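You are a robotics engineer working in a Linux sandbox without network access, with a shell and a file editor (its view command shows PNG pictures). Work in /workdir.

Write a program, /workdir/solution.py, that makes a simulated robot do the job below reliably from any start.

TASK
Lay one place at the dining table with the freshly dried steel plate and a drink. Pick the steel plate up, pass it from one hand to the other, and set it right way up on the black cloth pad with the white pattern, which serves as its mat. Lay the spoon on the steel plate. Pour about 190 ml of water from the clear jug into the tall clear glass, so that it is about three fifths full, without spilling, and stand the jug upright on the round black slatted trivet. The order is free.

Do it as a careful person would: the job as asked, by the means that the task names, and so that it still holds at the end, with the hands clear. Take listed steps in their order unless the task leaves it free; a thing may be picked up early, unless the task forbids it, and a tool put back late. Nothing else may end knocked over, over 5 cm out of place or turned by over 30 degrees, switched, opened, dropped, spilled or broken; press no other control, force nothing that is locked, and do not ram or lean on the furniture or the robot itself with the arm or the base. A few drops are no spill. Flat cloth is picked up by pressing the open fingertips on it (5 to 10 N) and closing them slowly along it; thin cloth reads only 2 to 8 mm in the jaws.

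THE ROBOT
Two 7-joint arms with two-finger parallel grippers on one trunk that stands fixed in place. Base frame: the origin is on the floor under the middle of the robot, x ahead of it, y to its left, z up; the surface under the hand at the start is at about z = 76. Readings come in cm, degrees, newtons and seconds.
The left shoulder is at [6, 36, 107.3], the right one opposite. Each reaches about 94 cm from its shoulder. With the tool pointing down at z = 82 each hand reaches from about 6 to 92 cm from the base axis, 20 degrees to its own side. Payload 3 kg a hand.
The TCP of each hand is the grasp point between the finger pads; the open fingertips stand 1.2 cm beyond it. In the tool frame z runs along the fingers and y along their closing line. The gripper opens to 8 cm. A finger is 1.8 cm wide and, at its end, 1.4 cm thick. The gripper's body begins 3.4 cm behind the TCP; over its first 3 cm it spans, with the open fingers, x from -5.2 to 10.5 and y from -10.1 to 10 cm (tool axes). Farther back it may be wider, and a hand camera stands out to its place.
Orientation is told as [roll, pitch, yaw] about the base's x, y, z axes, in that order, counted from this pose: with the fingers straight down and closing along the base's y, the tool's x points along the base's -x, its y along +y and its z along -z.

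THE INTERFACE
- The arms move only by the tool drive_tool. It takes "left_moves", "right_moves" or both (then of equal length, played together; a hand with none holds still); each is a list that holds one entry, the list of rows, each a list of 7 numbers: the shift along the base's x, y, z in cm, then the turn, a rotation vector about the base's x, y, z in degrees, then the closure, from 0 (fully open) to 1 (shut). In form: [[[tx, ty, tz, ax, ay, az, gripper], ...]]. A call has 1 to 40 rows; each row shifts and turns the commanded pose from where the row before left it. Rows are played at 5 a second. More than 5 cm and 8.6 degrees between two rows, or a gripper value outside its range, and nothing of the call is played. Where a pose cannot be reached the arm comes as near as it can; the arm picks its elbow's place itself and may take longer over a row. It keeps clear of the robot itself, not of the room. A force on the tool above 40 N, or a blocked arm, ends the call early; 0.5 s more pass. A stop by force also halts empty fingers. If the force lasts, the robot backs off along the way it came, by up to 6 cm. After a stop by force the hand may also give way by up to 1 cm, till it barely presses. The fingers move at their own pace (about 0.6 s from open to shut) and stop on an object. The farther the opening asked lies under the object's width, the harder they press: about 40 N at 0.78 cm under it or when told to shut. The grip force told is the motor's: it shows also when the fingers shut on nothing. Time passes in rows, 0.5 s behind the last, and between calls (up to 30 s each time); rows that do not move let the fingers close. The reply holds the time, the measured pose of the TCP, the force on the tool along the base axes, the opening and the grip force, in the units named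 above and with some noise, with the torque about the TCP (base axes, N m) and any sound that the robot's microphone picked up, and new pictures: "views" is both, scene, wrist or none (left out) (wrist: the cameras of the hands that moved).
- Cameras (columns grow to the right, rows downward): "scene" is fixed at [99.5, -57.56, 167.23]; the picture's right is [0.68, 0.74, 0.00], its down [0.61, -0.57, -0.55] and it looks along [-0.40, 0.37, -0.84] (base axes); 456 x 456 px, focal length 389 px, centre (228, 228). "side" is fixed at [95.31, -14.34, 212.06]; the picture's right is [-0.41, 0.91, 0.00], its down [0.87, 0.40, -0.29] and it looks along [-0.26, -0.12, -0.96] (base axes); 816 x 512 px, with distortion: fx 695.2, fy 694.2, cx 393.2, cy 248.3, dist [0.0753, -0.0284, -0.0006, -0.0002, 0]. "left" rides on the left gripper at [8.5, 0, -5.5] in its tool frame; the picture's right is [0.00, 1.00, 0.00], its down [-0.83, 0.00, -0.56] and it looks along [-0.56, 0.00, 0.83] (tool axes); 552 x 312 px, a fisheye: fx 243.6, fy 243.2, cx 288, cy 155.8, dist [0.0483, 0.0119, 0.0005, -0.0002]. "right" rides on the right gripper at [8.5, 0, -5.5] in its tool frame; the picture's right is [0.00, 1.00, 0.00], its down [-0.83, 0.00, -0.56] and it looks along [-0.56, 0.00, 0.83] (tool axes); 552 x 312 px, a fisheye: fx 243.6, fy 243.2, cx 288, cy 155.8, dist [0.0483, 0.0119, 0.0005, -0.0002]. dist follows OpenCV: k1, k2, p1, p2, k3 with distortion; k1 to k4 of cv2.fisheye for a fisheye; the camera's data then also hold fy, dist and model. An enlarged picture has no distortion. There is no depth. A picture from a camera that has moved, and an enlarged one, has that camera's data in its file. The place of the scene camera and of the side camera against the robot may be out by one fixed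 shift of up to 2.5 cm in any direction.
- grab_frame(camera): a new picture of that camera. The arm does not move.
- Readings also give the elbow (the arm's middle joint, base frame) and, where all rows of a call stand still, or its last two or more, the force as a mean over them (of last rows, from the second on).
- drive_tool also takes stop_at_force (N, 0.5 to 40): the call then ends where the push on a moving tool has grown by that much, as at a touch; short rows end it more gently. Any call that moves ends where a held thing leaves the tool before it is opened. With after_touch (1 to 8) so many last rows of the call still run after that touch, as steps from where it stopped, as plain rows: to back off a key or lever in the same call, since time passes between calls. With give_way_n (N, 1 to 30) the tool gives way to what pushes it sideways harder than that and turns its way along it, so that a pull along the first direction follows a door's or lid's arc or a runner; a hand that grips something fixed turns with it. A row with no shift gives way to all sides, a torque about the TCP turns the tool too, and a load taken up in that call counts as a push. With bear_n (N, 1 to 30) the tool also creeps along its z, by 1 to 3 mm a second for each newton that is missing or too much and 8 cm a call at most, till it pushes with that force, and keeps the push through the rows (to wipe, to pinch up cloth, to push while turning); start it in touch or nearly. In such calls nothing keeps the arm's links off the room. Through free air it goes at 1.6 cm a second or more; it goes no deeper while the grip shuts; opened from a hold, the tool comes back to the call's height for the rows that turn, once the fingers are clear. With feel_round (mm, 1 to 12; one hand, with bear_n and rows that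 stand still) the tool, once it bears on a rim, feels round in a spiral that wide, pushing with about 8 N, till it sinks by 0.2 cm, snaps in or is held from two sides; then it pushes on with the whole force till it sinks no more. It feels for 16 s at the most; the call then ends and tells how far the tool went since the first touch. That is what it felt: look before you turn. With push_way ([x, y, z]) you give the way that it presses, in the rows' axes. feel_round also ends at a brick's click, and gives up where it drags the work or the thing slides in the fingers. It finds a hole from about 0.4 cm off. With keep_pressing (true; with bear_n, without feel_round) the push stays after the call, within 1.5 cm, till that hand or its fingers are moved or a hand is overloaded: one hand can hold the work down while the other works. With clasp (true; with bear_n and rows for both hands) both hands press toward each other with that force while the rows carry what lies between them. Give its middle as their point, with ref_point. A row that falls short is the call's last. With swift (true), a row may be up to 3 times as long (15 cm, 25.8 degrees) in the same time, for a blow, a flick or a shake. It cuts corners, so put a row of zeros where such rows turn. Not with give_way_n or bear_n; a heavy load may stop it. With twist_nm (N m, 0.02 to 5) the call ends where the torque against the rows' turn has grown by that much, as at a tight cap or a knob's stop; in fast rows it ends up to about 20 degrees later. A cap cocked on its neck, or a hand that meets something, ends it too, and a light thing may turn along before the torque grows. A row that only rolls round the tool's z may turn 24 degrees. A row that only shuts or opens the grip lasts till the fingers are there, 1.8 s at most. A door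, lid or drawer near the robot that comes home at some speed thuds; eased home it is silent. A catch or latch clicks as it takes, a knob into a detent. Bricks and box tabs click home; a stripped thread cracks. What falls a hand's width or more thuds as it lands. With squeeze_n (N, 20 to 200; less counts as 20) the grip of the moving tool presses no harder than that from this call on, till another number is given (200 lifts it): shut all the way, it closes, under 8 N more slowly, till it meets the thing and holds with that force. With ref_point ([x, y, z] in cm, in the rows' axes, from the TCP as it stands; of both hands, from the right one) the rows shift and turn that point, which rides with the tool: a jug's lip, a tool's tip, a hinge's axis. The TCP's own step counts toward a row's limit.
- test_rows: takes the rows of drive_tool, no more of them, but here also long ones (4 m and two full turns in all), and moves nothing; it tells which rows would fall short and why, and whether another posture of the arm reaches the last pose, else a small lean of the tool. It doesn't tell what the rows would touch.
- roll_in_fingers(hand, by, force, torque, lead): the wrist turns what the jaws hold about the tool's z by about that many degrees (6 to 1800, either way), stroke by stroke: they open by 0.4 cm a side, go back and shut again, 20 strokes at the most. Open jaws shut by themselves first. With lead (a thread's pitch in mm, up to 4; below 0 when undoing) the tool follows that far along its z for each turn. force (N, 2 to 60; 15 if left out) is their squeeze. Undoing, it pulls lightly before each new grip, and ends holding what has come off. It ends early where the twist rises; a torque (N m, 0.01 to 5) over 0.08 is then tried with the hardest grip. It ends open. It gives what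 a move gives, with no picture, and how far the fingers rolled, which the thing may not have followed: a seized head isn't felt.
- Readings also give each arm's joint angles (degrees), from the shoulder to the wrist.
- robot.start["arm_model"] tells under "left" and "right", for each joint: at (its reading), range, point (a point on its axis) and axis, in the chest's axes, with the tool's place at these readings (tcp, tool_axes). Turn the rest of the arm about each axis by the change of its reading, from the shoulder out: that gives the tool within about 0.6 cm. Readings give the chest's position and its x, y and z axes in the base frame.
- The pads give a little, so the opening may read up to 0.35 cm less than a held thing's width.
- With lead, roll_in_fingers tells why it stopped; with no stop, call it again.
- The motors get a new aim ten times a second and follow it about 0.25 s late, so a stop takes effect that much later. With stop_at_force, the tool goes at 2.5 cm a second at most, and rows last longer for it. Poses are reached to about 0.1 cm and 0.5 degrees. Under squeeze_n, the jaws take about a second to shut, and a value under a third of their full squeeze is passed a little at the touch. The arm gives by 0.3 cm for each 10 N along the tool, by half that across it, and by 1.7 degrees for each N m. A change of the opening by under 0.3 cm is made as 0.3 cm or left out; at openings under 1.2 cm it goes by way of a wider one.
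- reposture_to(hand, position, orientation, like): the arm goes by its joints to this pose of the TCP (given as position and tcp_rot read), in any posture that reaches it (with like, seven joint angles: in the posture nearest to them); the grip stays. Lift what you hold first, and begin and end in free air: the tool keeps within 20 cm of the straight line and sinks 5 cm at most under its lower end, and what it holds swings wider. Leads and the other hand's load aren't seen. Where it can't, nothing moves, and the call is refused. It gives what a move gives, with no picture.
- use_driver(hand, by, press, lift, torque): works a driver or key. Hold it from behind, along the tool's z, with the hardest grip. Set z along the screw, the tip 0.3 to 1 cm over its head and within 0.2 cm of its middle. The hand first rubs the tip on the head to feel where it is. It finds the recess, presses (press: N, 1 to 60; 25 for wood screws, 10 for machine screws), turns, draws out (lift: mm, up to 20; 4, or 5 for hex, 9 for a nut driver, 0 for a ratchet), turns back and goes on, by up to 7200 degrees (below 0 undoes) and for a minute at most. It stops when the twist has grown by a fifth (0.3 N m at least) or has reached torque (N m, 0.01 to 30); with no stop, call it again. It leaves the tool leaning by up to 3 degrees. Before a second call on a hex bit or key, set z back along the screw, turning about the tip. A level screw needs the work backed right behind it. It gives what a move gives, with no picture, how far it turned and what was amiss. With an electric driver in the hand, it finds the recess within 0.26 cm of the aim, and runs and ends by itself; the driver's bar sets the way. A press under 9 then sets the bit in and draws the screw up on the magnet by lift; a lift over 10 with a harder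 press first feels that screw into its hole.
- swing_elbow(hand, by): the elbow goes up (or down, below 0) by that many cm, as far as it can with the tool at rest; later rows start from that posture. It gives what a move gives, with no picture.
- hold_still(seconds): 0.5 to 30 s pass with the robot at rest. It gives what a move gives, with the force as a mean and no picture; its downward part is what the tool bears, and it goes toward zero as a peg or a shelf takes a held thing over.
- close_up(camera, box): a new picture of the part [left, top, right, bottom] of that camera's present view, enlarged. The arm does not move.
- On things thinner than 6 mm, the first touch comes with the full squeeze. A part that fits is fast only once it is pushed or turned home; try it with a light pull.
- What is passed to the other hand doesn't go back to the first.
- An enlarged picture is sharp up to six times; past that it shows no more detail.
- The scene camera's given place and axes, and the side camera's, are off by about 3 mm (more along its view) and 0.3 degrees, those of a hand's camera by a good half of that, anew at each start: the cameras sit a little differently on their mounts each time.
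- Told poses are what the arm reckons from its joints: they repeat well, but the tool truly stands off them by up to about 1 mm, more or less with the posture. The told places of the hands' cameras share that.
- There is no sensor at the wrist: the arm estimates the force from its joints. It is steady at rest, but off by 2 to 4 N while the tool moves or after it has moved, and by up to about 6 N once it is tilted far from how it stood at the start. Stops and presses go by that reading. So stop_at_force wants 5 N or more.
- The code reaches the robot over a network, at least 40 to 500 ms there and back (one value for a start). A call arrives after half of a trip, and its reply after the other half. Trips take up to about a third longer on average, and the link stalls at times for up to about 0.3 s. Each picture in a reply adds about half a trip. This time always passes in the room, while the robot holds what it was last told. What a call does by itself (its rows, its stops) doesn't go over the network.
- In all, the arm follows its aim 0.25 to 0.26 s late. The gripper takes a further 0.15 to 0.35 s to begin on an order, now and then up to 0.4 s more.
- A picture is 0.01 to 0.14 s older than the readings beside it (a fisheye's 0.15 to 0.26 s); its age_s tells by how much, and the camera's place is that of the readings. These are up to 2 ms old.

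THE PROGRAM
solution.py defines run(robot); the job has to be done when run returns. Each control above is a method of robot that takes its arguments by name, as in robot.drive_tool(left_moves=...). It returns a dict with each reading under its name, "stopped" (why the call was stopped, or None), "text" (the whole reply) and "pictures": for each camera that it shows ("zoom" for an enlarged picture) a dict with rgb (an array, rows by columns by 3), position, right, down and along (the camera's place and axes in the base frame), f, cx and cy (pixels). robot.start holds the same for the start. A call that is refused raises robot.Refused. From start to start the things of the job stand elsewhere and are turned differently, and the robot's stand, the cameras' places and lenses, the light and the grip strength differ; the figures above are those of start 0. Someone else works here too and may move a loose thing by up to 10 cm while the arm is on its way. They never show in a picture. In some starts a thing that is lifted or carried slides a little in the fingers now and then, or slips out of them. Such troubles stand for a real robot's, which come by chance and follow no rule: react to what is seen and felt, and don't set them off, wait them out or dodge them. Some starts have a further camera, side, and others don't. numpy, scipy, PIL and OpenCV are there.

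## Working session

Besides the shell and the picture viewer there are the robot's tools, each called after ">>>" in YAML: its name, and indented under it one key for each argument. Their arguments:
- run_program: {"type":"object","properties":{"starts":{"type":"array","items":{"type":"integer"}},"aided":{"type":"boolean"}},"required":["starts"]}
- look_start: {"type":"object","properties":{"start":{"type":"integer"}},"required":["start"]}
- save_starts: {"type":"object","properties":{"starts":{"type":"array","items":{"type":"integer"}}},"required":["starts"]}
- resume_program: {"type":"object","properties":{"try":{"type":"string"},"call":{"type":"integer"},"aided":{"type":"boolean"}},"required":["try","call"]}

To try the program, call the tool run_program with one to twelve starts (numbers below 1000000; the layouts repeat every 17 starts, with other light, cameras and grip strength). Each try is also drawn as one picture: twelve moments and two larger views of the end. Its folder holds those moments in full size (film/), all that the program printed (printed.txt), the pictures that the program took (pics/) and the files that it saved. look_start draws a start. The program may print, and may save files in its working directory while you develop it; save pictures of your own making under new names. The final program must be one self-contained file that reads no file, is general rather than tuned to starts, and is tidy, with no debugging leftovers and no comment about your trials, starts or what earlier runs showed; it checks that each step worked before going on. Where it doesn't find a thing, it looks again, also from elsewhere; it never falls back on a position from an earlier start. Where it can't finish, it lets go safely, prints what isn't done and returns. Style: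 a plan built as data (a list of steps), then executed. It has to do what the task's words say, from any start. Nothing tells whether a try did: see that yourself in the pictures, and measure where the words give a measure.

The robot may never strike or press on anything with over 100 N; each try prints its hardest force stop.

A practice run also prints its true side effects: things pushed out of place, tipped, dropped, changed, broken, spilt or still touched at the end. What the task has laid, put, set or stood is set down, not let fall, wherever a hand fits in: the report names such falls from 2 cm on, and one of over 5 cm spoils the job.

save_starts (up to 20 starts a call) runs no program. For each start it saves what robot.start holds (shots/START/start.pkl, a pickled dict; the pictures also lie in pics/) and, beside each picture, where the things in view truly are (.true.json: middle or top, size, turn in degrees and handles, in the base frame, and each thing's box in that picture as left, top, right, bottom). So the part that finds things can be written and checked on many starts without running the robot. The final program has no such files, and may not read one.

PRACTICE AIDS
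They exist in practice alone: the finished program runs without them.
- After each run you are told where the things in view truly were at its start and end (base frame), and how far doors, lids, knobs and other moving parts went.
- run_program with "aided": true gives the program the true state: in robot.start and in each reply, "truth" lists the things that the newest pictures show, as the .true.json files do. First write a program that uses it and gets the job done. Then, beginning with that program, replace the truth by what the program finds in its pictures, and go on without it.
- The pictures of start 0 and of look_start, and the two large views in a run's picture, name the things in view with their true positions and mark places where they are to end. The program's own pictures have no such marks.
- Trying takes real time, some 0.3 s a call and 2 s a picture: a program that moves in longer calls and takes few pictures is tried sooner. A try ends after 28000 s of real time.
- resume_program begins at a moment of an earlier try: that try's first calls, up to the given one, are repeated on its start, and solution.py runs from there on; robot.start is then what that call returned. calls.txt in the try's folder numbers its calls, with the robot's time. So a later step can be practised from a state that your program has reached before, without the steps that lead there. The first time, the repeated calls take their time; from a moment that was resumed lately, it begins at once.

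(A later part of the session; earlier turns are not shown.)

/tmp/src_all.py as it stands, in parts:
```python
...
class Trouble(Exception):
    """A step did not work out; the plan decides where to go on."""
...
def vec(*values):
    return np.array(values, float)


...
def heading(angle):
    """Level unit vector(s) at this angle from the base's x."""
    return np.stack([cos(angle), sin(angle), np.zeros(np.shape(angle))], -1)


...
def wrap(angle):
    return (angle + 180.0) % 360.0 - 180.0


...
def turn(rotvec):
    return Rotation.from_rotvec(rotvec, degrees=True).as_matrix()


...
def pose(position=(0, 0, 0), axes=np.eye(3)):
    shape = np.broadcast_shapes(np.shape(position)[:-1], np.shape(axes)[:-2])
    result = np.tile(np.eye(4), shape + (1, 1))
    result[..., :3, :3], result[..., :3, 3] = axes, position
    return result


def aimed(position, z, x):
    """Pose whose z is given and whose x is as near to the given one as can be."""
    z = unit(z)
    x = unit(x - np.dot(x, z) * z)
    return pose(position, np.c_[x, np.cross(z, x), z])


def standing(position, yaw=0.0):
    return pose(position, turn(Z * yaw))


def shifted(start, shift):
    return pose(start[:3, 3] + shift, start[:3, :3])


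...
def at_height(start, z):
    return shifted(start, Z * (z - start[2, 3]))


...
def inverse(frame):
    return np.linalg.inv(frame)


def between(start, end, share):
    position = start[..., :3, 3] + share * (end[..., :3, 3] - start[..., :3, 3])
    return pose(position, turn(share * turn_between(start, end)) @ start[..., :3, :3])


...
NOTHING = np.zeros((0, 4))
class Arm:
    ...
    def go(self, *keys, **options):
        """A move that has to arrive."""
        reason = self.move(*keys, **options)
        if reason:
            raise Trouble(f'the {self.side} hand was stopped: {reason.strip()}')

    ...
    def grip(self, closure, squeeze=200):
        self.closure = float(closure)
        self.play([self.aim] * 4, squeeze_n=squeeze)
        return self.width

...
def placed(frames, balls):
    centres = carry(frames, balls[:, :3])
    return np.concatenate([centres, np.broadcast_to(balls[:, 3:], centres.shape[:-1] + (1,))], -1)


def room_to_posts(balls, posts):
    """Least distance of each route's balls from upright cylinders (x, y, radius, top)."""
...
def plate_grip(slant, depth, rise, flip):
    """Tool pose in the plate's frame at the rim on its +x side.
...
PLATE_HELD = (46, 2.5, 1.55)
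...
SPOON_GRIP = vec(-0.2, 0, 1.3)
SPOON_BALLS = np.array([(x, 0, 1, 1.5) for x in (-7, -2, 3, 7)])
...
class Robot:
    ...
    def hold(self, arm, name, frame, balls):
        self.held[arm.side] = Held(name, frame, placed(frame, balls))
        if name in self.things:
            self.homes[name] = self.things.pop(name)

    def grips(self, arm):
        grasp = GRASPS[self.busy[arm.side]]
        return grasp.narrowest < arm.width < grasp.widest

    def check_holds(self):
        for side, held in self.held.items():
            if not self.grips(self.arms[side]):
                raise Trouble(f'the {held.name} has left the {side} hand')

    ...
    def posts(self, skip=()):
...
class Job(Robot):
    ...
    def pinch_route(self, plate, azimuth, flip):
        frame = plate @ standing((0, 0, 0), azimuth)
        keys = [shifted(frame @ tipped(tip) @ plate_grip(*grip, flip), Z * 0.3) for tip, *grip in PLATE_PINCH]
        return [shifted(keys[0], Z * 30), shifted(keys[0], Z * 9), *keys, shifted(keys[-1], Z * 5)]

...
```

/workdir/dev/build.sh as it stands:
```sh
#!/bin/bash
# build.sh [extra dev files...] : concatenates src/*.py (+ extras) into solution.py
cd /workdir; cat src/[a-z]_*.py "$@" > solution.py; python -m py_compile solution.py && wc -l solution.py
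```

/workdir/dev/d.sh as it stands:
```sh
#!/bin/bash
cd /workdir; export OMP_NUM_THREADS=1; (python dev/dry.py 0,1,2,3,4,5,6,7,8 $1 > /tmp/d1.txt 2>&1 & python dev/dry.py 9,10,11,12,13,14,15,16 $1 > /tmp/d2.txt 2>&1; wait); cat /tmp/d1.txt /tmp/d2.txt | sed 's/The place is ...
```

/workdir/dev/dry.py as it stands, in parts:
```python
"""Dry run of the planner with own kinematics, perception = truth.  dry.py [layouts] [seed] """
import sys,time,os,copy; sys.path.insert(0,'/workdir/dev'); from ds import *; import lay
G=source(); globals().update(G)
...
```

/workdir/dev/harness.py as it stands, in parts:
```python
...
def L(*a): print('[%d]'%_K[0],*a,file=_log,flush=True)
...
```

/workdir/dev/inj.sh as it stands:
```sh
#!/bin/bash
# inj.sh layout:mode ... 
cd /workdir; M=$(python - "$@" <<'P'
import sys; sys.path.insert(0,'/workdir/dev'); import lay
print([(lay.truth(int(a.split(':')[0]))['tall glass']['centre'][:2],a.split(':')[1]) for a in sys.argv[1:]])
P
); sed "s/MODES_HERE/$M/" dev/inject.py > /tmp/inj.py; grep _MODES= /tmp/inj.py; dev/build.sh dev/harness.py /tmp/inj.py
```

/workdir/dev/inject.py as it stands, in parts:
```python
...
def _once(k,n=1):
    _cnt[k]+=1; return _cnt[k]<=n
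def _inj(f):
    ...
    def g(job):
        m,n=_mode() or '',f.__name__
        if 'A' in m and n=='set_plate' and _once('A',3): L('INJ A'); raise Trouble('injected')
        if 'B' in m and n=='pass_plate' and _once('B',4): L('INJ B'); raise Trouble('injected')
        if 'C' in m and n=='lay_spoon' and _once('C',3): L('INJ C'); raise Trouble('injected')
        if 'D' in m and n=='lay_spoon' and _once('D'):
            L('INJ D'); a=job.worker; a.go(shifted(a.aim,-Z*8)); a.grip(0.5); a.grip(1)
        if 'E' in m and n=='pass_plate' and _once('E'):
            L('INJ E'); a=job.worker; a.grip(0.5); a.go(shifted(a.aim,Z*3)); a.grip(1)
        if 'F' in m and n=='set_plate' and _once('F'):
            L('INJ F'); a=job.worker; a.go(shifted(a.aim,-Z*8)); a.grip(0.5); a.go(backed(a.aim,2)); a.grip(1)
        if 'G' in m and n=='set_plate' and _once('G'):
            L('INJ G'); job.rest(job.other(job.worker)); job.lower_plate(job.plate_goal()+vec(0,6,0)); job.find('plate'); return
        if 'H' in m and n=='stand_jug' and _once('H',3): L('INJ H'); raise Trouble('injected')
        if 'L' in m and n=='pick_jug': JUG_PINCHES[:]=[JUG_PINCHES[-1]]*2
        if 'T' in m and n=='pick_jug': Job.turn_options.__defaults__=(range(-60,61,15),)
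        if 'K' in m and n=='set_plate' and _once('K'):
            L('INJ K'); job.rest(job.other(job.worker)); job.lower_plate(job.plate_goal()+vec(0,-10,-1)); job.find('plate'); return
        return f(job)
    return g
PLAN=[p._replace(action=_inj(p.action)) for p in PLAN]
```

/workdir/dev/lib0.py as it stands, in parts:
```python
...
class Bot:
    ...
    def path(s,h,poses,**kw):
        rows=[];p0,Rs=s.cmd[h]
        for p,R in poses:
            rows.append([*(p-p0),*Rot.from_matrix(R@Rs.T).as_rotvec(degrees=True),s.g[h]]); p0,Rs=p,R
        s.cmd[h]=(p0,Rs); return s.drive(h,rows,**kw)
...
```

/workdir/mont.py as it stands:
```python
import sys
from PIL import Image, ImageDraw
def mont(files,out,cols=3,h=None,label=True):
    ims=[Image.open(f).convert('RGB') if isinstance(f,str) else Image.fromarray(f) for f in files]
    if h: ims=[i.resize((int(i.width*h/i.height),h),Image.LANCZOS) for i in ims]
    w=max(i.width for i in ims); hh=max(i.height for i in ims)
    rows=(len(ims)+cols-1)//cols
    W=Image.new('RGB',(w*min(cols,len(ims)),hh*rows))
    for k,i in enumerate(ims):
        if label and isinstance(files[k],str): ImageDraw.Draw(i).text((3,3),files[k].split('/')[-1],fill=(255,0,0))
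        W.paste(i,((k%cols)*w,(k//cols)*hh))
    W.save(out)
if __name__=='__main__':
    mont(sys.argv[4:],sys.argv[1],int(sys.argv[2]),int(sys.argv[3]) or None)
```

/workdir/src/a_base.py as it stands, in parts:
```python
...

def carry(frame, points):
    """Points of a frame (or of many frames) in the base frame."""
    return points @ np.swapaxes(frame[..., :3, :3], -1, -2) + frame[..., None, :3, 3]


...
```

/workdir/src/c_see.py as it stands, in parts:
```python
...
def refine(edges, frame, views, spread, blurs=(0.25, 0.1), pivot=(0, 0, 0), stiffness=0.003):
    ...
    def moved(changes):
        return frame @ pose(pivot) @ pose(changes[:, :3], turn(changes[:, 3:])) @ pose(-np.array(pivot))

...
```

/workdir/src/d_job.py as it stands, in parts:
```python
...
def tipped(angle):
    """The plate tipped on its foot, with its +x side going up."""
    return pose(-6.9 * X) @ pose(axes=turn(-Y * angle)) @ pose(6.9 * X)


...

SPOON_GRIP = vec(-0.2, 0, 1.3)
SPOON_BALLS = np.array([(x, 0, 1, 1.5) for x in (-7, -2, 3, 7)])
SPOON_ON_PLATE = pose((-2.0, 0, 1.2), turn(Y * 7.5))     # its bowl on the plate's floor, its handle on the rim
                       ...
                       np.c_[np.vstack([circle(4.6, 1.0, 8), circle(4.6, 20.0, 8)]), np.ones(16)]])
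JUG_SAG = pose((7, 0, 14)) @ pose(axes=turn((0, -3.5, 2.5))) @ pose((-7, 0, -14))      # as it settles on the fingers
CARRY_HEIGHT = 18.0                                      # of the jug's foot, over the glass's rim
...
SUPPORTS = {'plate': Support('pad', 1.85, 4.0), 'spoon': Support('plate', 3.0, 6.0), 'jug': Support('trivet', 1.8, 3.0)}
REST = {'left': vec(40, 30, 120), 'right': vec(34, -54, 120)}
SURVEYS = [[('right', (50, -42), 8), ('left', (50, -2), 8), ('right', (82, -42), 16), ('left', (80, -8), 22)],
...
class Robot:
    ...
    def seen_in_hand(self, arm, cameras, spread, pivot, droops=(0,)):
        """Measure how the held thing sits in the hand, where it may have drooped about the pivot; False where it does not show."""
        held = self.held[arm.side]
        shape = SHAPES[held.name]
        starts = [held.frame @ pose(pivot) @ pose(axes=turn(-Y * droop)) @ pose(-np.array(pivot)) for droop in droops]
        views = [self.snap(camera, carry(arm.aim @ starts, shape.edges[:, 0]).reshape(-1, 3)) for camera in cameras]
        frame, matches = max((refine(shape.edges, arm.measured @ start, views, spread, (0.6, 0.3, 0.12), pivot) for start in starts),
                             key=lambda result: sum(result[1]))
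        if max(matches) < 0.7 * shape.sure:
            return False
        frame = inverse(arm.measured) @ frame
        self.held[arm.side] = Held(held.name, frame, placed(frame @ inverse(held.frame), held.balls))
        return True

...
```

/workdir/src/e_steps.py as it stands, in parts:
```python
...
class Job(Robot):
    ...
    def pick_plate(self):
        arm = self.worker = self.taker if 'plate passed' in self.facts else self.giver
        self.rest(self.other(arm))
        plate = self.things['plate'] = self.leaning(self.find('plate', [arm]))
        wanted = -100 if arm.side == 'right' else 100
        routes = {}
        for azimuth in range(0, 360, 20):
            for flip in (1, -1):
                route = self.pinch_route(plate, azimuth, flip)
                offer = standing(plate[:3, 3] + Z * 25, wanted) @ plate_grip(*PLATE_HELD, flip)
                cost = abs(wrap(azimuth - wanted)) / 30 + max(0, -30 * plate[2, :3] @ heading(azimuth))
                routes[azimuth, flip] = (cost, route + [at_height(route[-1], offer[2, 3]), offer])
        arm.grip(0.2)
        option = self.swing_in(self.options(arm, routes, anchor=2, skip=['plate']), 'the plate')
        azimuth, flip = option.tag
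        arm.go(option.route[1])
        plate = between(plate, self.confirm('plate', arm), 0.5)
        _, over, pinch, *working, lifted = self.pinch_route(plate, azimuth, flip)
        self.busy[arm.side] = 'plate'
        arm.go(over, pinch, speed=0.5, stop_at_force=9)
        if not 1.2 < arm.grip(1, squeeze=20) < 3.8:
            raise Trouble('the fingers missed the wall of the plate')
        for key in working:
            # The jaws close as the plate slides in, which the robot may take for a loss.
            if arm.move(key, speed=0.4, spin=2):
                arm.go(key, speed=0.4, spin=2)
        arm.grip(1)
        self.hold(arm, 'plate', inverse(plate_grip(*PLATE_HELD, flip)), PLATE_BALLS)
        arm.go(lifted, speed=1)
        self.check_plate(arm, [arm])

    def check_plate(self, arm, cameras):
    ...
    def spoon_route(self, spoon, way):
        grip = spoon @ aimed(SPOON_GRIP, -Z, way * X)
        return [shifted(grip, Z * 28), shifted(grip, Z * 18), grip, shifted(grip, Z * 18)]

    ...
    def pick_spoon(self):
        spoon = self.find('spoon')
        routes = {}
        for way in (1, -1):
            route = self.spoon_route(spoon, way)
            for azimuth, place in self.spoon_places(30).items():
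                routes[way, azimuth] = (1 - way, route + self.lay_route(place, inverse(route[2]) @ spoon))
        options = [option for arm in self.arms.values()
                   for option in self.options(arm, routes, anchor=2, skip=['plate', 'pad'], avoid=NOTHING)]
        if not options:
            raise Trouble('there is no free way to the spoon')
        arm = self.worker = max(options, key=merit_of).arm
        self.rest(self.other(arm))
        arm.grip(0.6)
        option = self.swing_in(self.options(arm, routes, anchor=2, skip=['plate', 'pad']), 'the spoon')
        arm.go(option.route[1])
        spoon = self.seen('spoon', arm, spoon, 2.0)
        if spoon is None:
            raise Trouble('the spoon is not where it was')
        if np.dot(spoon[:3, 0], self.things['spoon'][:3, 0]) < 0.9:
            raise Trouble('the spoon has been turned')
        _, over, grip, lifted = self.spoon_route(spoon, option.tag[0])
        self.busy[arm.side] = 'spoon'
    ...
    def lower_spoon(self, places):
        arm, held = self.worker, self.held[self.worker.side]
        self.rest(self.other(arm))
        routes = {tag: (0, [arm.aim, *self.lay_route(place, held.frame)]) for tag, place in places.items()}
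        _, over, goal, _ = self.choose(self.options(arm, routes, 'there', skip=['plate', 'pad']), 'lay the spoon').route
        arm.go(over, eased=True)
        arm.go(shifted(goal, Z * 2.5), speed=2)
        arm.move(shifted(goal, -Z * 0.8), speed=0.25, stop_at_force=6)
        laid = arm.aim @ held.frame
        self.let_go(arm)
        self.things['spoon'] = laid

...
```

View /tmp/v/a.png

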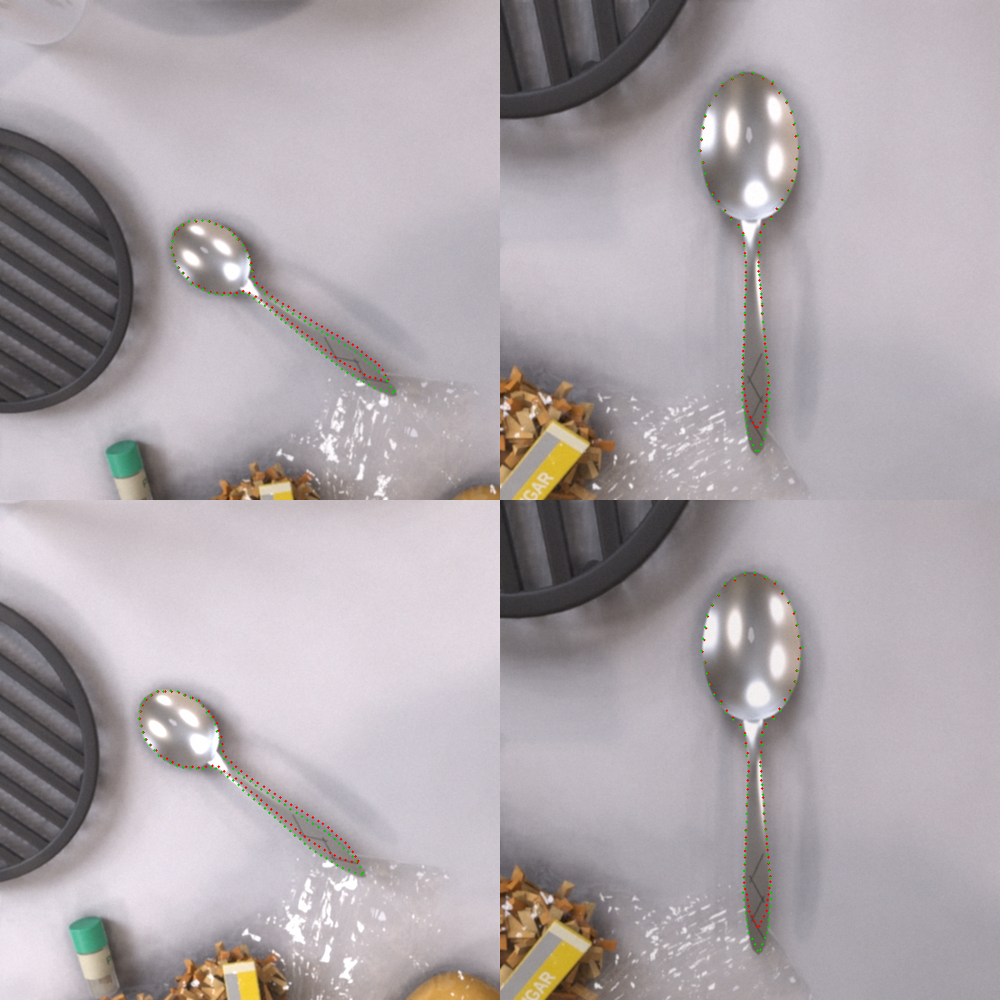

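```bash
cd /workdir; cat > /tmp/e5.py <<'EOF'
import sys; sys.path.insert(0,'/workdir/dev'); from ed import *
sub(e,'''        arm.grip(1)
        if not self.grips(arm):
            raise Trouble('the fingers missed the spoon')
        self.hold(arm, 'spoon', inverse(arm.aim) @ spoon, SPOON_BALLS)
''','''        for slope in (0, 9, 18):      # the end of its handle may lie on something
            if slope:
                arm.grip(0.6)
                arm.go(shifted(arm.aim, Z * 1.2), speed=0.5)
            arm.grip(1)
            if self.grips(arm):
                break
        else:
            raise Trouble('the fingers missed the spoon')
        self.hold(arm, 'spoon', inverse(grip) @ spoon @ turned_about(SPOON_GRIP, Y * slope), SPOON_BALLS)
''')
sub(a,'''def carry(frame, points):''','''def turned_about(point, rotvec):
    return pose(point) @ pose(axes=turn(rotvec)) @ pose(-np.asarray(point))


def carry(frame, points):''')
sub(d,"return pose(-6.9 * X) @ pose(axes=turn(-Y * angle)) @ pose(6.9 * X)","return turned_about(-6.9 * X, -Y * angle)")
sub(d,"JUG_SAG = pose((7, 0, 14)) @ pose(axes=turn((0, -3.5, 2.5))) @ pose((-7, 0, -14))      # as it settles on the fingers",
      "JUG_SAG = turned_about((7, 0, 14), (0, -3.5, 2.5))       # as it settles on the fingers")
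sub(d,"held.frame @ pose(pivot) @ pose(axes=turn(-Y * droop)) @ pose(-np.array(pivot)) for","held.frame @ turned_about(pivot, -Y * droop) for")
sub(c,"return frame @ pose(pivot) @ pose(changes[:, :3], turn(changes[:, 3:])) @ pose(-np.array(pivot))","return frame @ pose(changes[:, :3]) @ turned_about(pivot, changes[:, 3:])")
between(e,"        for azimuth in range(0, 360, 20):\n            for flip in (1, -1):\n                route = self.pinch_route","        arm.grip(0.2)",'''        for azimuth, flip in product(range(0, 360, 20), (1, -1)):
            if plate[2, :3] @ heading(azimuth) > -0.04:      # under the low side of a leaning plate there is no room for a finger
                route = self.pinch_route(plate, azimuth, flip)
                offer = standing(plate[:3, 3] + Z * 25, wanted) @ plate_grip(*PLATE_HELD, flip)
                routes[azimuth, flip] = (abs(wrap(azimuth - wanted)) / 30, route + [at_height(route[-1], offer[2, 3]), offer])
''')
f='/workdir/dev/inject.py'
sub(f,"        return f(job)\n","""        if 'R' in m and n=='lay_spoon' and _once('R'):
            L('INJ R'); a=job.worker; S=a.aim@job.held[a.side].frame; p=a.aim[:3,3]; a.go(pose(p+Z*3,turn(S[:3,0]*70)@a.aim[:3,:3])); a.go(shifted(a.aim,-Z*6)); a.grip(0.2); a.grip(1); job.check_holds()
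        if 'S' in m and n=='lay_spoon' and _once('S'):
            L('INJ S'); a=job.worker; a.go(shifted(a.aim,vec(0,3.5,-14))); a.grip(0.6); a.go(shifted(a.aim,Z*5)); a.grip(1); job.check_holds()
        if 'V' in m and n=='lay_spoon' and _once('V'):
            L('INJ V'); a=job.worker; a.go(shifted(a.aim,vec(3,-7,-10))); a.grip(0.6); a.go(shifted(a.aim,Z*5)); a.grip(1); job.check_holds()
        return f(job)
""")
EOF
python /tmp/e5.py; dev/inj.sh 3:GS 7:R 9:V 13:S 14:E; ONLY=pick_plate,find_things python dev/dry.py 3 | tail -2
```

```text
_MODES=[([53.4, -16.8], 'GS'), ([89.6, -24.5], 'R'), ([86.4, -31.1], 'V'), ([67.7, -32.4], 'S'), ([79.1, -35.7], 'E')]
1752 solution.py
 3  Not done: plate passed, plate on its mat, spoon on the plate, glass filled, jug on the trivet, hands free
      plate:r (120, 1) 7/9 1s
```

>>> run_program:
  starts: [54,41,43,30,31]
  aided: true

```text
start 54: the program ran to its end; ended at 783 s after 418 calls; force stops 0; side effects: none; picture: runs/031_start54/film.png
truly, at the start (base frame, cm): steel plate middle [44.3, -41.0, 77.4], turned 177.0 degrees; pot holder middle [38.5, -12.9, 76.9]; spoon middle [60.0, 3.0, 76.8], turned -90.0 degrees; water jug middle [68.0, -47.4, 86.5], turned -90.0 degrees; tall glass middle [53.4, -16.8, 82.3], turned -66.0 degrees; trivet middle [69.0, -11.0, 76.9], turned -90.0 degrees; lid middle [74.9, 2.4, 77.1], turned -44.0 degrees; toothpick tube middle [76.3, 3.9, 77.1], turned -44.0 degrees; bag of snacks middle [79.6, 15.4, 79.2]
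truly, at the end (base frame, cm): steel plate middle [37.4, -13.2, 79.1], turned -109.0 degrees; pot holder middle [39.8, -13.5, 76.9]; spoon middle [35.3, -13.8, 79.7], turned 15.0 degrees; water jug middle [67.2, -12.5, 88.3], turned -144.0 degrees; tall glass middle [53.4, -16.8, 82.3], turned -66.0 degrees; trivet middle [69.0, -11.0, 76.9], turned -90.0 degrees
lay_spoon: the spoon has left the right hand
pick_spoon: the right hand was stopped: stopped in row 4 (right hand): the held thing left the tool; the commanded pose is now the measured one
pick_spoon: the right hand was stopped: stopped in row 3 (right hand): the held thing left the tool; the commanded pose is now the measured one
The place is laid, with 183 ml in the glass.

start 41: the program ran to its end; ended at 502 s after 325 calls; force stops 0; side effects: spoon middle was dropped, not set down; picture: runs/031_start41/film.png
truly, at the start (base frame, cm): steel plate middle [48.2, -43.8, 77.4], turned 87.0 degrees; pot holder middle [43.5, -17.9, 76.9]; spoon middle [65.0, -2.0, 76.8], turned -90.0 degrees; water jug middle [73.0, -52.4, 86.5], turned -90.0 degrees; tall glass middle [89.6, -24.5, 82.3], turned 56.0 degrees; trivet middle [74.0, -16.0, 76.9], turned -90.0 degrees
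truly, at the end (base frame, cm): steel plate middle [43.8, -17.3, 79.2], turned 56.0 degrees; pot holder middle [43.6, -17.9, 76.9]; spoon middle [64.1, -12.7, 76.8], turned 89.0 degrees; water jug middle [72.3, -17.6, 88.3], turned -144.0 degrees; tall glass middle [89.6, -24.5, 82.3], turned 56.0 degrees; trivet middle [74.0, -16.0, 76.9], turned -90.0 degrees; lid middle [79.9, -2.6, 77.1], turned -44.0 degrees
lay_spoon: the spoon has left the right hand
pick_spoon: there is no free way to the spoon
pick_spoon: there is no free way to the spoon
pick_spoon: there is no free way to the spoon
pick_spoon: there is no free way to the spoon
pick_spoon: there is no free way to the spoon
Not done: spoon on the plate

start 43: the program ran to its end; ended at 537 s after 321 calls; force stops 0; side effects: none; picture: runs/031_start43/film.png
truly, at the start (base frame, cm): steel plate middle [53.7, -43.5, 77.4], turned -167.0 degrees; pot holder middle [48.5, -17.9, 76.9]; spoon middle [70.0, -2.0, 76.8], turned -90.0 degrees; water jug middle [78.0, -52.4, 86.5], turned -90.0 degrees; tall glass middle [86.4, -31.1, 82.3], turned -60.0 degrees; trivet middle [79.0, -16.0, 76.9], turned -90.0 degrees
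truly, at the end (base frame, cm): steel plate middle [49.0, -17.6, 79.2], turned 160.0 degrees; pot holder middle [48.5, -17.9, 76.9]; spoon middle [71.4, -8.4, 76.8], turned -122.0 degrees; water jug middle [77.3, -17.2, 88.3], turned -144.0 degrees; tall glass middle [86.4, -31.1, 82.3], turned -60.0 degrees; trivet middle [79.0, -16.0, 76.9], turned -90.0 degrees
lay_spoon: the spoon has left the right hand
pick_spoon: there is no free way to the spoon
pick_spoon: there is no free way to the spoon
pick_spoon: there is no free way to the spoon
pick_spoon: there is no free way to the spoon
pick_spoon: there is no free way to the spoon
Not done: spoon on the plate

start 30: the program ran to its end; ended at 510 s after 337 calls; force stops 0; side effects: none; picture: runs/031_start30/film.png
truly, at the start (base frame, cm): steel plate middle [51.0, -38.0, 77.4], turned -90.0 degrees; pot holder middle [48.5, -12.9, 76.9]; spoon middle [70.0, 3.0, 76.8], turned -90.0 degrees; water jug middle [78.0, -47.4, 86.5], turned -90.0 degrees; tall glass middle [67.7, -32.4, 82.3], turned 93.0 degrees; trivet middle [90.8, -14.3, 76.9], turned -18.0 degrees
truly, at the end (base frame, cm): steel plate middle [49.0, -12.6, 79.2], turned -123.0 degrees; pot holder middle [48.5, -12.9, 76.9]; spoon middle [46.8, -12.6, 79.8], turned 0.0 degrees; water jug middle [89.8, -16.4, 88.3], turned -125.0 degrees; tall glass middle [67.7, -32.4, 82.3], turned 93.0 degrees; trivet middle [90.8, -14.3, 76.9], turned -18.0 degrees
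lay_spoon: the spoon has left the right hand
The place is laid, with 184 ml in the glass.

start 31: the program ran to its end; ended at 595 s after 377 calls; force stops 0; side effects: none; picture: runs/031_start31/film.png
truly, at the start (base frame, cm): steel plate middle [46.0, -43.0, 77.4], turned -90.0 degrees; pot holder middle [43.5, -17.9, 76.9]; spoon middle [65.0, -2.0, 76.8], turned -90.0 degrees; water jug middle [73.0, -52.4, 86.5], turned -90.0 degrees; tall glass middle [79.1, -35.7, 82.3], turned -74.0 degrees; trivet middle [90.1, -17.1, 76.9], turned -107.0 degrees
truly, at the end (base frame, cm): steel plate middle [44.0, -17.4, 79.2], turned -102.0 degrees; pot holder middle [43.5, -17.9, 76.9]; spoon middle [42.3, -17.4, 79.8], turned 0.0 degrees; water jug middle [88.4, -15.8, 88.3], turned 140.0 degrees; tall glass middle [79.1, -35.7, 82.3], turned -74.0 degrees; trivet middle [90.1, -17.1, 76.9], turned -107.0 degrees
pass_plate: the plate has left the right hand
pick_plate: the right hand was stopped: stopped in row 19 (right hand): the force on the tool changed by as much as was asked; the commanded pose now lies on the row's line, as far along as the tool got
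The place is laid, with 192 ml in the glass.
```

```bash
cd /workdir; for s in 54 30; do echo "## $s"; grep -v " water \|refine" runs/031_start$s/log.txt | cut -c1-170 | awk '/INJ S/{f=1} /== pick_jug/{f=0} f'; done; echo "## 31"; grep -v " water \|refine" runs/031_start31/log.txt | cut -c1-170 | awk '/INJ E/{f=1} /== set_plate/{f=0} f'; echo "## 41";  grep -v " water \|refine" runs/031_start41/log.txt | cut -c1-170 | awk '/INJ R/{f=1} /== pick_jug/{f=0} f' | head -14; python - <<'EOF'
import sys; sys.path.insert(0,'/workdir')
from mont import mont
import glob, numpy as np
from PIL import Image
ims=[np.array(Image.open(f'/workdir/runs/031_start{s}/film.png').convert('RGB'))[600:,:] for s in (41,43)]
Image.fromarray(np.vstack(ims)).save('/tmp/v/a.png')
EOF
```

```text
## 54
[152] INJ S
[154]   held spoon right err(tool) [ 1.  -0.9 -4. ] w 3.2 tilt 0/0 yaw -90/-80.0
[154]   grip right 0.6 w 3.2 F 0.0 [ 1.9 -1.5  2.1] z 81.3
[155]   held spoon right err(tool) [ 0.9 -0.9 -9.1] w 3.2 tilt 0/0 yaw -90/-80.0
[156]   grip right 1 w 0.0 F 20.4 [ 1.4 -2.   1. ] z 86.3
[158]   grip right 0.65 w 2.8 F 0.0 [ 1.3 -2.   0.9] z 86.3
[161]   grip right 0 w 8.0 F 0.1 [-0.4 -1.2  1.3] z 108.0
[161] == pick_spoon t 308.5 cpu 27
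[165]  measure spoon 0.46 [58.9  6.7 76. ] yaw -80 err [-0.2 -0.4] yaw 0.2 true z 76.8 tilt 0
[166]   grip right 0.6 w 3.15 F 0.0 [ 0.6 -1.4  0.1] z 111.8
[169]  way the spoon right (1, 300) merit 10.4 of 11 [ 25.  25.  17.  87.  -8.  69. -57.]
[172]  measure spoon 0.44 [59.2  6.8 76. ] yaw -80 err [ 0.1 -0.3] yaw 0.1 true z 76.8 tilt 0
[175]   grip right 1 w 0.7 F 25.4 [ 1.3 -1.4  2.7] z 77.3
[176]   held spoon right err(tool) [0.4 0.  0. ] w 0.7 tilt 0/1 yaw -80/-80.0
[177]   held spoon right err(tool) [ 3.4 -0.3 -9.7] w 0.0 tilt 0/0 yaw -80/-76.0
[177]   text drive_tool ['stopped in row 4 (right hand): the held thing left the tool; the commanded pose is now the measured one']
[177] TROUBLE the right hand was stopped: stopped in row 4 (right hand): the held thing left the tool; the commanded pose is now the measured one
[179]   grip right 0.65 w 2.8 F 0.0 [ 0.8 -0.3 -0.4] z 87.0
[182]   grip right 0 w 8.0 F 0.0 [ 0.1 -3.  -0.1] z 107.9
[182] == pick_spoon t 346.8 cpu 31
[186]  measure spoon 0.47 [58.2  9.7 76. ] yaw -76 err [-0.2 -0.3] yaw -0.2 true z 76.8 tilt 0
[187]   grip right 0.6 w 3.2 F 0.1 [ 1.1 -1.2 -0. ] z 111.8
[190]  way the spoon right (1, 0) merit 8.7 of 9 [ 28.  28.  17.  83.  -8.  70. -58.]
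[193]  measure spoon 0.43 [58.5  9.7 76. ] yaw -76 err [ 0.1 -0.3] yaw -0.2 true z 76.8 tilt 0
[196]   grip right 1 w 0.72 F 26.1 [-1.3 -2.1  0.7] z 77.2
[197]   held spoon right err(tool) [ 0.8  0.  -2.8] w 0.0 tilt 0/0 yaw -76/-75.0
[197]   text drive_tool ['stopped in row 3 (right hand): the held thing left the tool; the commanded pose is now the measured one']
[197] TROUBLE the right hand was stopped: stopped in row 3 (right hand): the held thing left the tool; the commanded pose is now the measured one
[199]   grip right 0.65 w 2.8 F 0.1 [2.6 0.1 0.2] z 80.1
[202]   grip right 0 w 8.0 F 0.0 [-0.3 -1.1  1.1] z 108.1
[202] == pick_spoon t 383.6 cpu 34
[206]  measure spoon 0.50 [58.  10.1 76. ] yaw -75 err [-0.3 -0.3] yaw -0.0 true z 76.8 tilt 0
[207]   grip right 0.6 w 3.17 F 0.1 [ 0.8 -0.9  1.9] z 113.1
[210]  way the spoon right (1, 60) merit 9.5 of 21 [ 10.  34.  42.  82. -23.  72. -51.]
[213]  measure spoon 0.43 [58.4 10.1 76. ] yaw -75 err [ 0.1 -0.3] yaw 0.0 true z 76.8 tilt 0
[216]   grip right 1 w 0.7 F 26.4 [0.9 0.2 2.5] z 77.3
[217]   held spoon right err(tool) [ 0.3  0.1 -0.1] w 0.7 tilt 0/1 yaw -75/-76.0
[218] == lay_spoon t 413.3 cpu 38
[222]  measure plate 0.60 [ 37.4 -13.3  77.8] yaw 0 err [ 0.  -0.1] yaw 0.0 true z 79.1 tilt 1
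[227]   text drive_tool ["stopped in row 13 (right hand): the force on the tool changed by as much as was asked; the commanded pose now lies on the row's line, as far alo
[228]   grip right 0.65 w 2.77 F 0.1 [ 2.5 -1.6  0.4] z 80.3
[231]   grip right 0 w 7.97 F 0.0 [ 0.5 -0.2  0.8] z 108.0
## 30
[113] INJ S
[115]   held spoon right err(tool) [ 0.9 -1.  -4. ] w 3.2 tilt 0/0 yaw -90/-79.0
[115]   grip right 0.6 w 3.2 F 0.0 [ 1.3  0.3 -1.2] z 81.3
[116]   held spoon right err(tool) [ 0.9 -0.9 -9. ] w 3.2 tilt 0/0 yaw -90/-79.0
[117]   grip right 1 w 0.0 F 28.2 [ 1.3  0.5 -0.7] z 86.3
[119]   grip right 0.65 w 2.8 F 0.0 [ 1.4  0.5 -0.6] z 86.3
[122]   grip right 0 w 7.96 F 0.0 [0.5 0.9 0.4] z 108.0
[122] == pick_spoon t 184.7 cpu 24
[126]  measure spoon 0.49 [69.  7. 76.] yaw -79 err [ 0.1 -0.1] yaw -0.1 true z 76.8 tilt 0
[127]   grip right 0.6 w 3.2 F 0.0 [ 1.7 -0.2 -0.5] z 113.1
[130]  way the spoon right (1, 30) merit 10.9 of 16 [ 29.  46.  11.  52.  -8.  82. -64.]
[133]  measure spoon 0.40 [68.9  6.8 76. ] yaw -79 err [ 0.  -0.3] yaw -0.2 true z 76.8 tilt 0
[136]   grip right 1 w 0.68 F 37.4 [1.1 1.1 1.7] z 77.3
[137]   held spoon right err(tool) [ 0.3 -0.   0. ] w 0.68 tilt 0/1 yaw -79/-79.0
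[138] == lay_spoon t 209.6 cpu 27
[142]  measure plate 0.57 [ 49.  -12.6  77.8] yaw 0 err [ 0. -0.] yaw 0.0 true z 79.2 tilt 0
[147]   text drive_tool ["stopped in row 14 (right hand): the force on the tool changed by as much as was asked; the commanded pose now lies on the row's line, as far alo
[148]   grip right 0.65 w 2.78 F 0.1 [ 1.3 -0.6 -1.4] z 80.2
[151]   grip right 0 w 7.98 F 0.1 [ 0.9 -0.3 -0.8] z 108.0
## 31
[56] INJ E
[57]   held plate right err(tool) [-0.1  2.7 -3.1] w 4.05 tilt 10/24 yaw -100/-88.0
[57]   grip right 0.5 w 4.05 F 1.2 [ 0.9  1.9 -0.8] z 86.2
[58]   held plate right err(tool) [-0.   5.7 -7.8] w 4.05 tilt 10/1 yaw -100/-89.0
[59]   grip right 1 w 0.0 F 21.9 [2.1 0.1 0.1] z 89.2
[59] == pass_plate t 81.2 cpu 12
[60]   held plate right err(tool) [-1.2 32.6  7.8] w 0.0 tilt 8/0 yaw -90/-89.0
[60] TROUBLE the plate has left the right hand
[62]   grip right 0.4 w 4.83 F 0.0 [1.1 1.6 0.5] z 95.7
[65]   grip right 0 w 8.0 F 0.1 [ 0.9  2.5 -0.8] z 108.0
[65] == pick_plate t 96.6 cpu 12
[69]  measure plate 0.08 [ 42.1 -22.2  77.8] yaw 0 err [-3.4 23.2] yaw 0.0 true z 77.4 tilt 0
[89]  measure plate 0.59 [ 45.7 -45.4  76. ] yaw 0 err [0.2 0. ] yaw 0.0 true z 77.4 tilt 0
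[90]   grip right 0.2 w 6.4 F 0.1 [-0.1  1.   1.7] z 111.7
[93]  way the plate right (280, 1) merit 10.9 of 23 [  0. -14. -26. 131.   0.  67. -35.]
[97]   text drive_tool ["stopped in row 19 (right hand): the force on the tool changed by as much as was asked; the commanded pose now lies on the row's line, as far alon
[97] TROUBLE the right hand was stopped: stopped in row 19 (right hand): the force on the tool changed by as much as was asked; the commanded pose now lies on the row's l
[99]   grip right 0.4 w 4.81 F 0.1 [0.7 2.4 2.9] z 78.7
[102]   grip right 0 w 8.0 F 0.0 [-1.5  0.7 -0.4] z 107.8
[102] == pick_plate t 145.6 cpu 13
[106]  measure plate 0.57 [ 52.8 -48.1  76. ] yaw 0 err [0.2 0.4] yaw 0.0 true z 77.4 tilt 0
[110]  measure plate 0.57 [ 52.8 -48.1  76. ] yaw 0 err [0.2 0.4] yaw 0.0 true z 77.4 tilt 0
[111]   grip right 0.2 w 6.4 F 0.1 [-1.5  1.1  1.3] z 111.8
[114]  way the plate right (240, 1) merit 10.9 of 23 [  1. -16. -29. 134.   0.  60.   3.]
[119]   grip right 1 w 2.51 F 16.6 [1.  1.4 3.2] z 78.0
[123]   grip right 1 w 0.39 F 32.1 [ 1.4  1.9 -1.9] z 81.1
[124]   held plate right err(tool) [-0.5 -0.6  0.5] w 0.39 tilt 16/10 yaw -120/-88.0
[126]  in hand plate True w 0.39 err [ 0.1 -0.   0.1] tilt 10.4/10 yaw -120/-88.0
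[126] == pass_plate t 177.7 cpu 15
[127]   held plate right err(tool) [-0.1  0.1 -0. ] w 0.37 tilt 8/8 yaw -90/-58.0
[129]  in hand plate True w 0.37 err [0.2 0.1 0.1] tilt 8.2/8 yaw -90/-58.0
[130]   grip left 0.3 w 5.6 F 0.0 [ 2.9 -1.4 -1.3] z 119.9
[133]  way take the plate left (180, -1, 90) merit 11.1 of 5 [-23. -14.  44. 141.  99.  72. -38.]
[137]  in hand plate True w 0.37 err [ 0.1  0.1 -0. ] tilt 7.3/8 yaw -90/-58.0
[140]   grip left 1 w 0.22 F 32.3 [ 1.1 -2.3  3. ] z 98.7
[141]   held plate left err(tool) [-0.1 -0.  -0.2] w 0.22 tilt 8/7 yaw 90/-58.0
[141]   grip right 0.4 w 4.79 F 0.1 [ 1.5  2.3 -0. ] z 95.6
[144]   grip right 0 w 7.99 F 0.0 [ 0.5  1.9 -1.5] z 108.0
## 41
[113] INJ R
[116]   held spoon right err(tool) [-10.6 -14.8  -3.8] w 6.36 tilt 70/0 yaw -90/89.0
[116]   grip right 0.2 w 6.36 F 0.0 [-5.8 -4.  -0. ] z 92.2
[117]   grip right 1 w 0.0 F 33.6 [-5.9 -4.   0.1] z 92.2
[119]   grip right 0.65 w 2.81 F 0.0 [-5.9 -4.   0.1] z 92.2
[122]   grip right 0 w 8.0 F 0.1 [-3.7 -3.   1.1] z 108.0
[122] == pick_spoon t 194.4 cpu 24
[126]  measure spoon 0.41 [ 64.  -12.7  76. ] yaw 89 err [-0.1 -0. ] yaw 0.4 true z 76.8 tilt 0
[130]  measure spoon 0.44 [ 64.1 -12.6  76. ] yaw 89 err [-0.   0.1] yaw 0.4 true z 76.8 tilt 0
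[130] TROUBLE there is no free way to the spoon
[131] == pick_spoon t 208.4 cpu 28
[135]  measure spoon 0.45 [ 64.  -12.6  76. ] yaw 89 err [-0.1  0.1] yaw 0.4 true z 76.8 tilt 0
[135] TROUBLE there is no free way to the spoon
[136] == pick_spoon t 215.4 cpu 30
```

View /tmp/v/a.png

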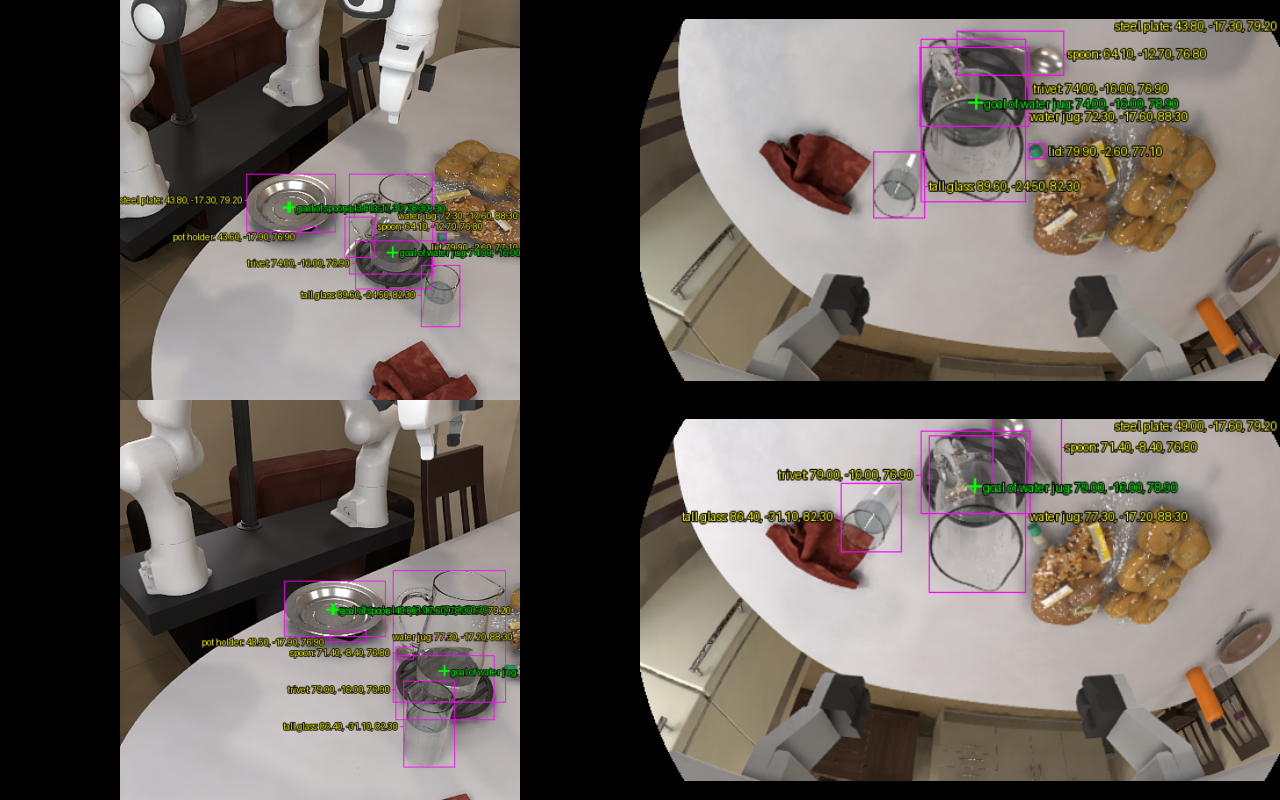

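```bash
cd /workdir; cat > /tmp/e6.py <<'EOF'
import sys; sys.path.insert(0,'/workdir/dev'); from ed import *
sub(d,"SPOON_GRIP = vec(-0.2, 0, 1.3)\n","""SPOON_GRIPS = np.array([(along, aside, 1.3) for along in (-0.2, -1.7, 1.8, -3.2) for aside in (0, 0.5, -0.5)])     # the best first
SPOON_FINGERS = np.array([(0, 1.9, 0, 0.8), (0, -1.9, 0, 0.8)])
""")
sub(e,'''        grip = spoon @ aimed(SPOON_GRIP, -Z, way * X)
''','''        room = room_to_posts(placed(spoon @ pose(SPOON_GRIPS), SPOON_FINGERS), self.posts(['pad']))
        grip = spoon @ aimed(SPOON_GRIPS[np.argmax(np.minimum(room, 0.3))], -Z, way * X)
''')
sub(e,"inverse(grip) @ spoon @ turned_about(SPOON_GRIP, Y * slope)","inverse(grip) @ spoon @ turned_about(SPOON_GRIPS[0], Y * slope)")
sub(e,"arm.grip(0.6)","arm.grip(0.7)",2)
sub(e,"anchor=2, skip=['plate', 'pad'], avoid=NOTHING)","anchor=2, skip=FLAT, avoid=NOTHING)")
sub(e,"anchor=2, skip=['plate', 'pad']), 'the spoon')","anchor=2, skip=FLAT), 'the spoon')")
sub(e,"'there', skip=['plate', 'pad']), 'lay the spoon')","'there', skip=FLAT), 'lay the spoon')")
sub(d,"REST = {","FLAT = ('plate', 'pad', 'trivet')\nREST = {")
EOF
python /tmp/e6.py; dev/build.sh dev/harness.py; WHAT=spoon ONLY=find_things,pick_plate,pass_plate,set_plate,pick_spoon,lay_spoon dev/d.sh 1,2 200 | grep -c "Not done: glass filled, jug on the trivet$"
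```

```text
1714 solution.py
32
```

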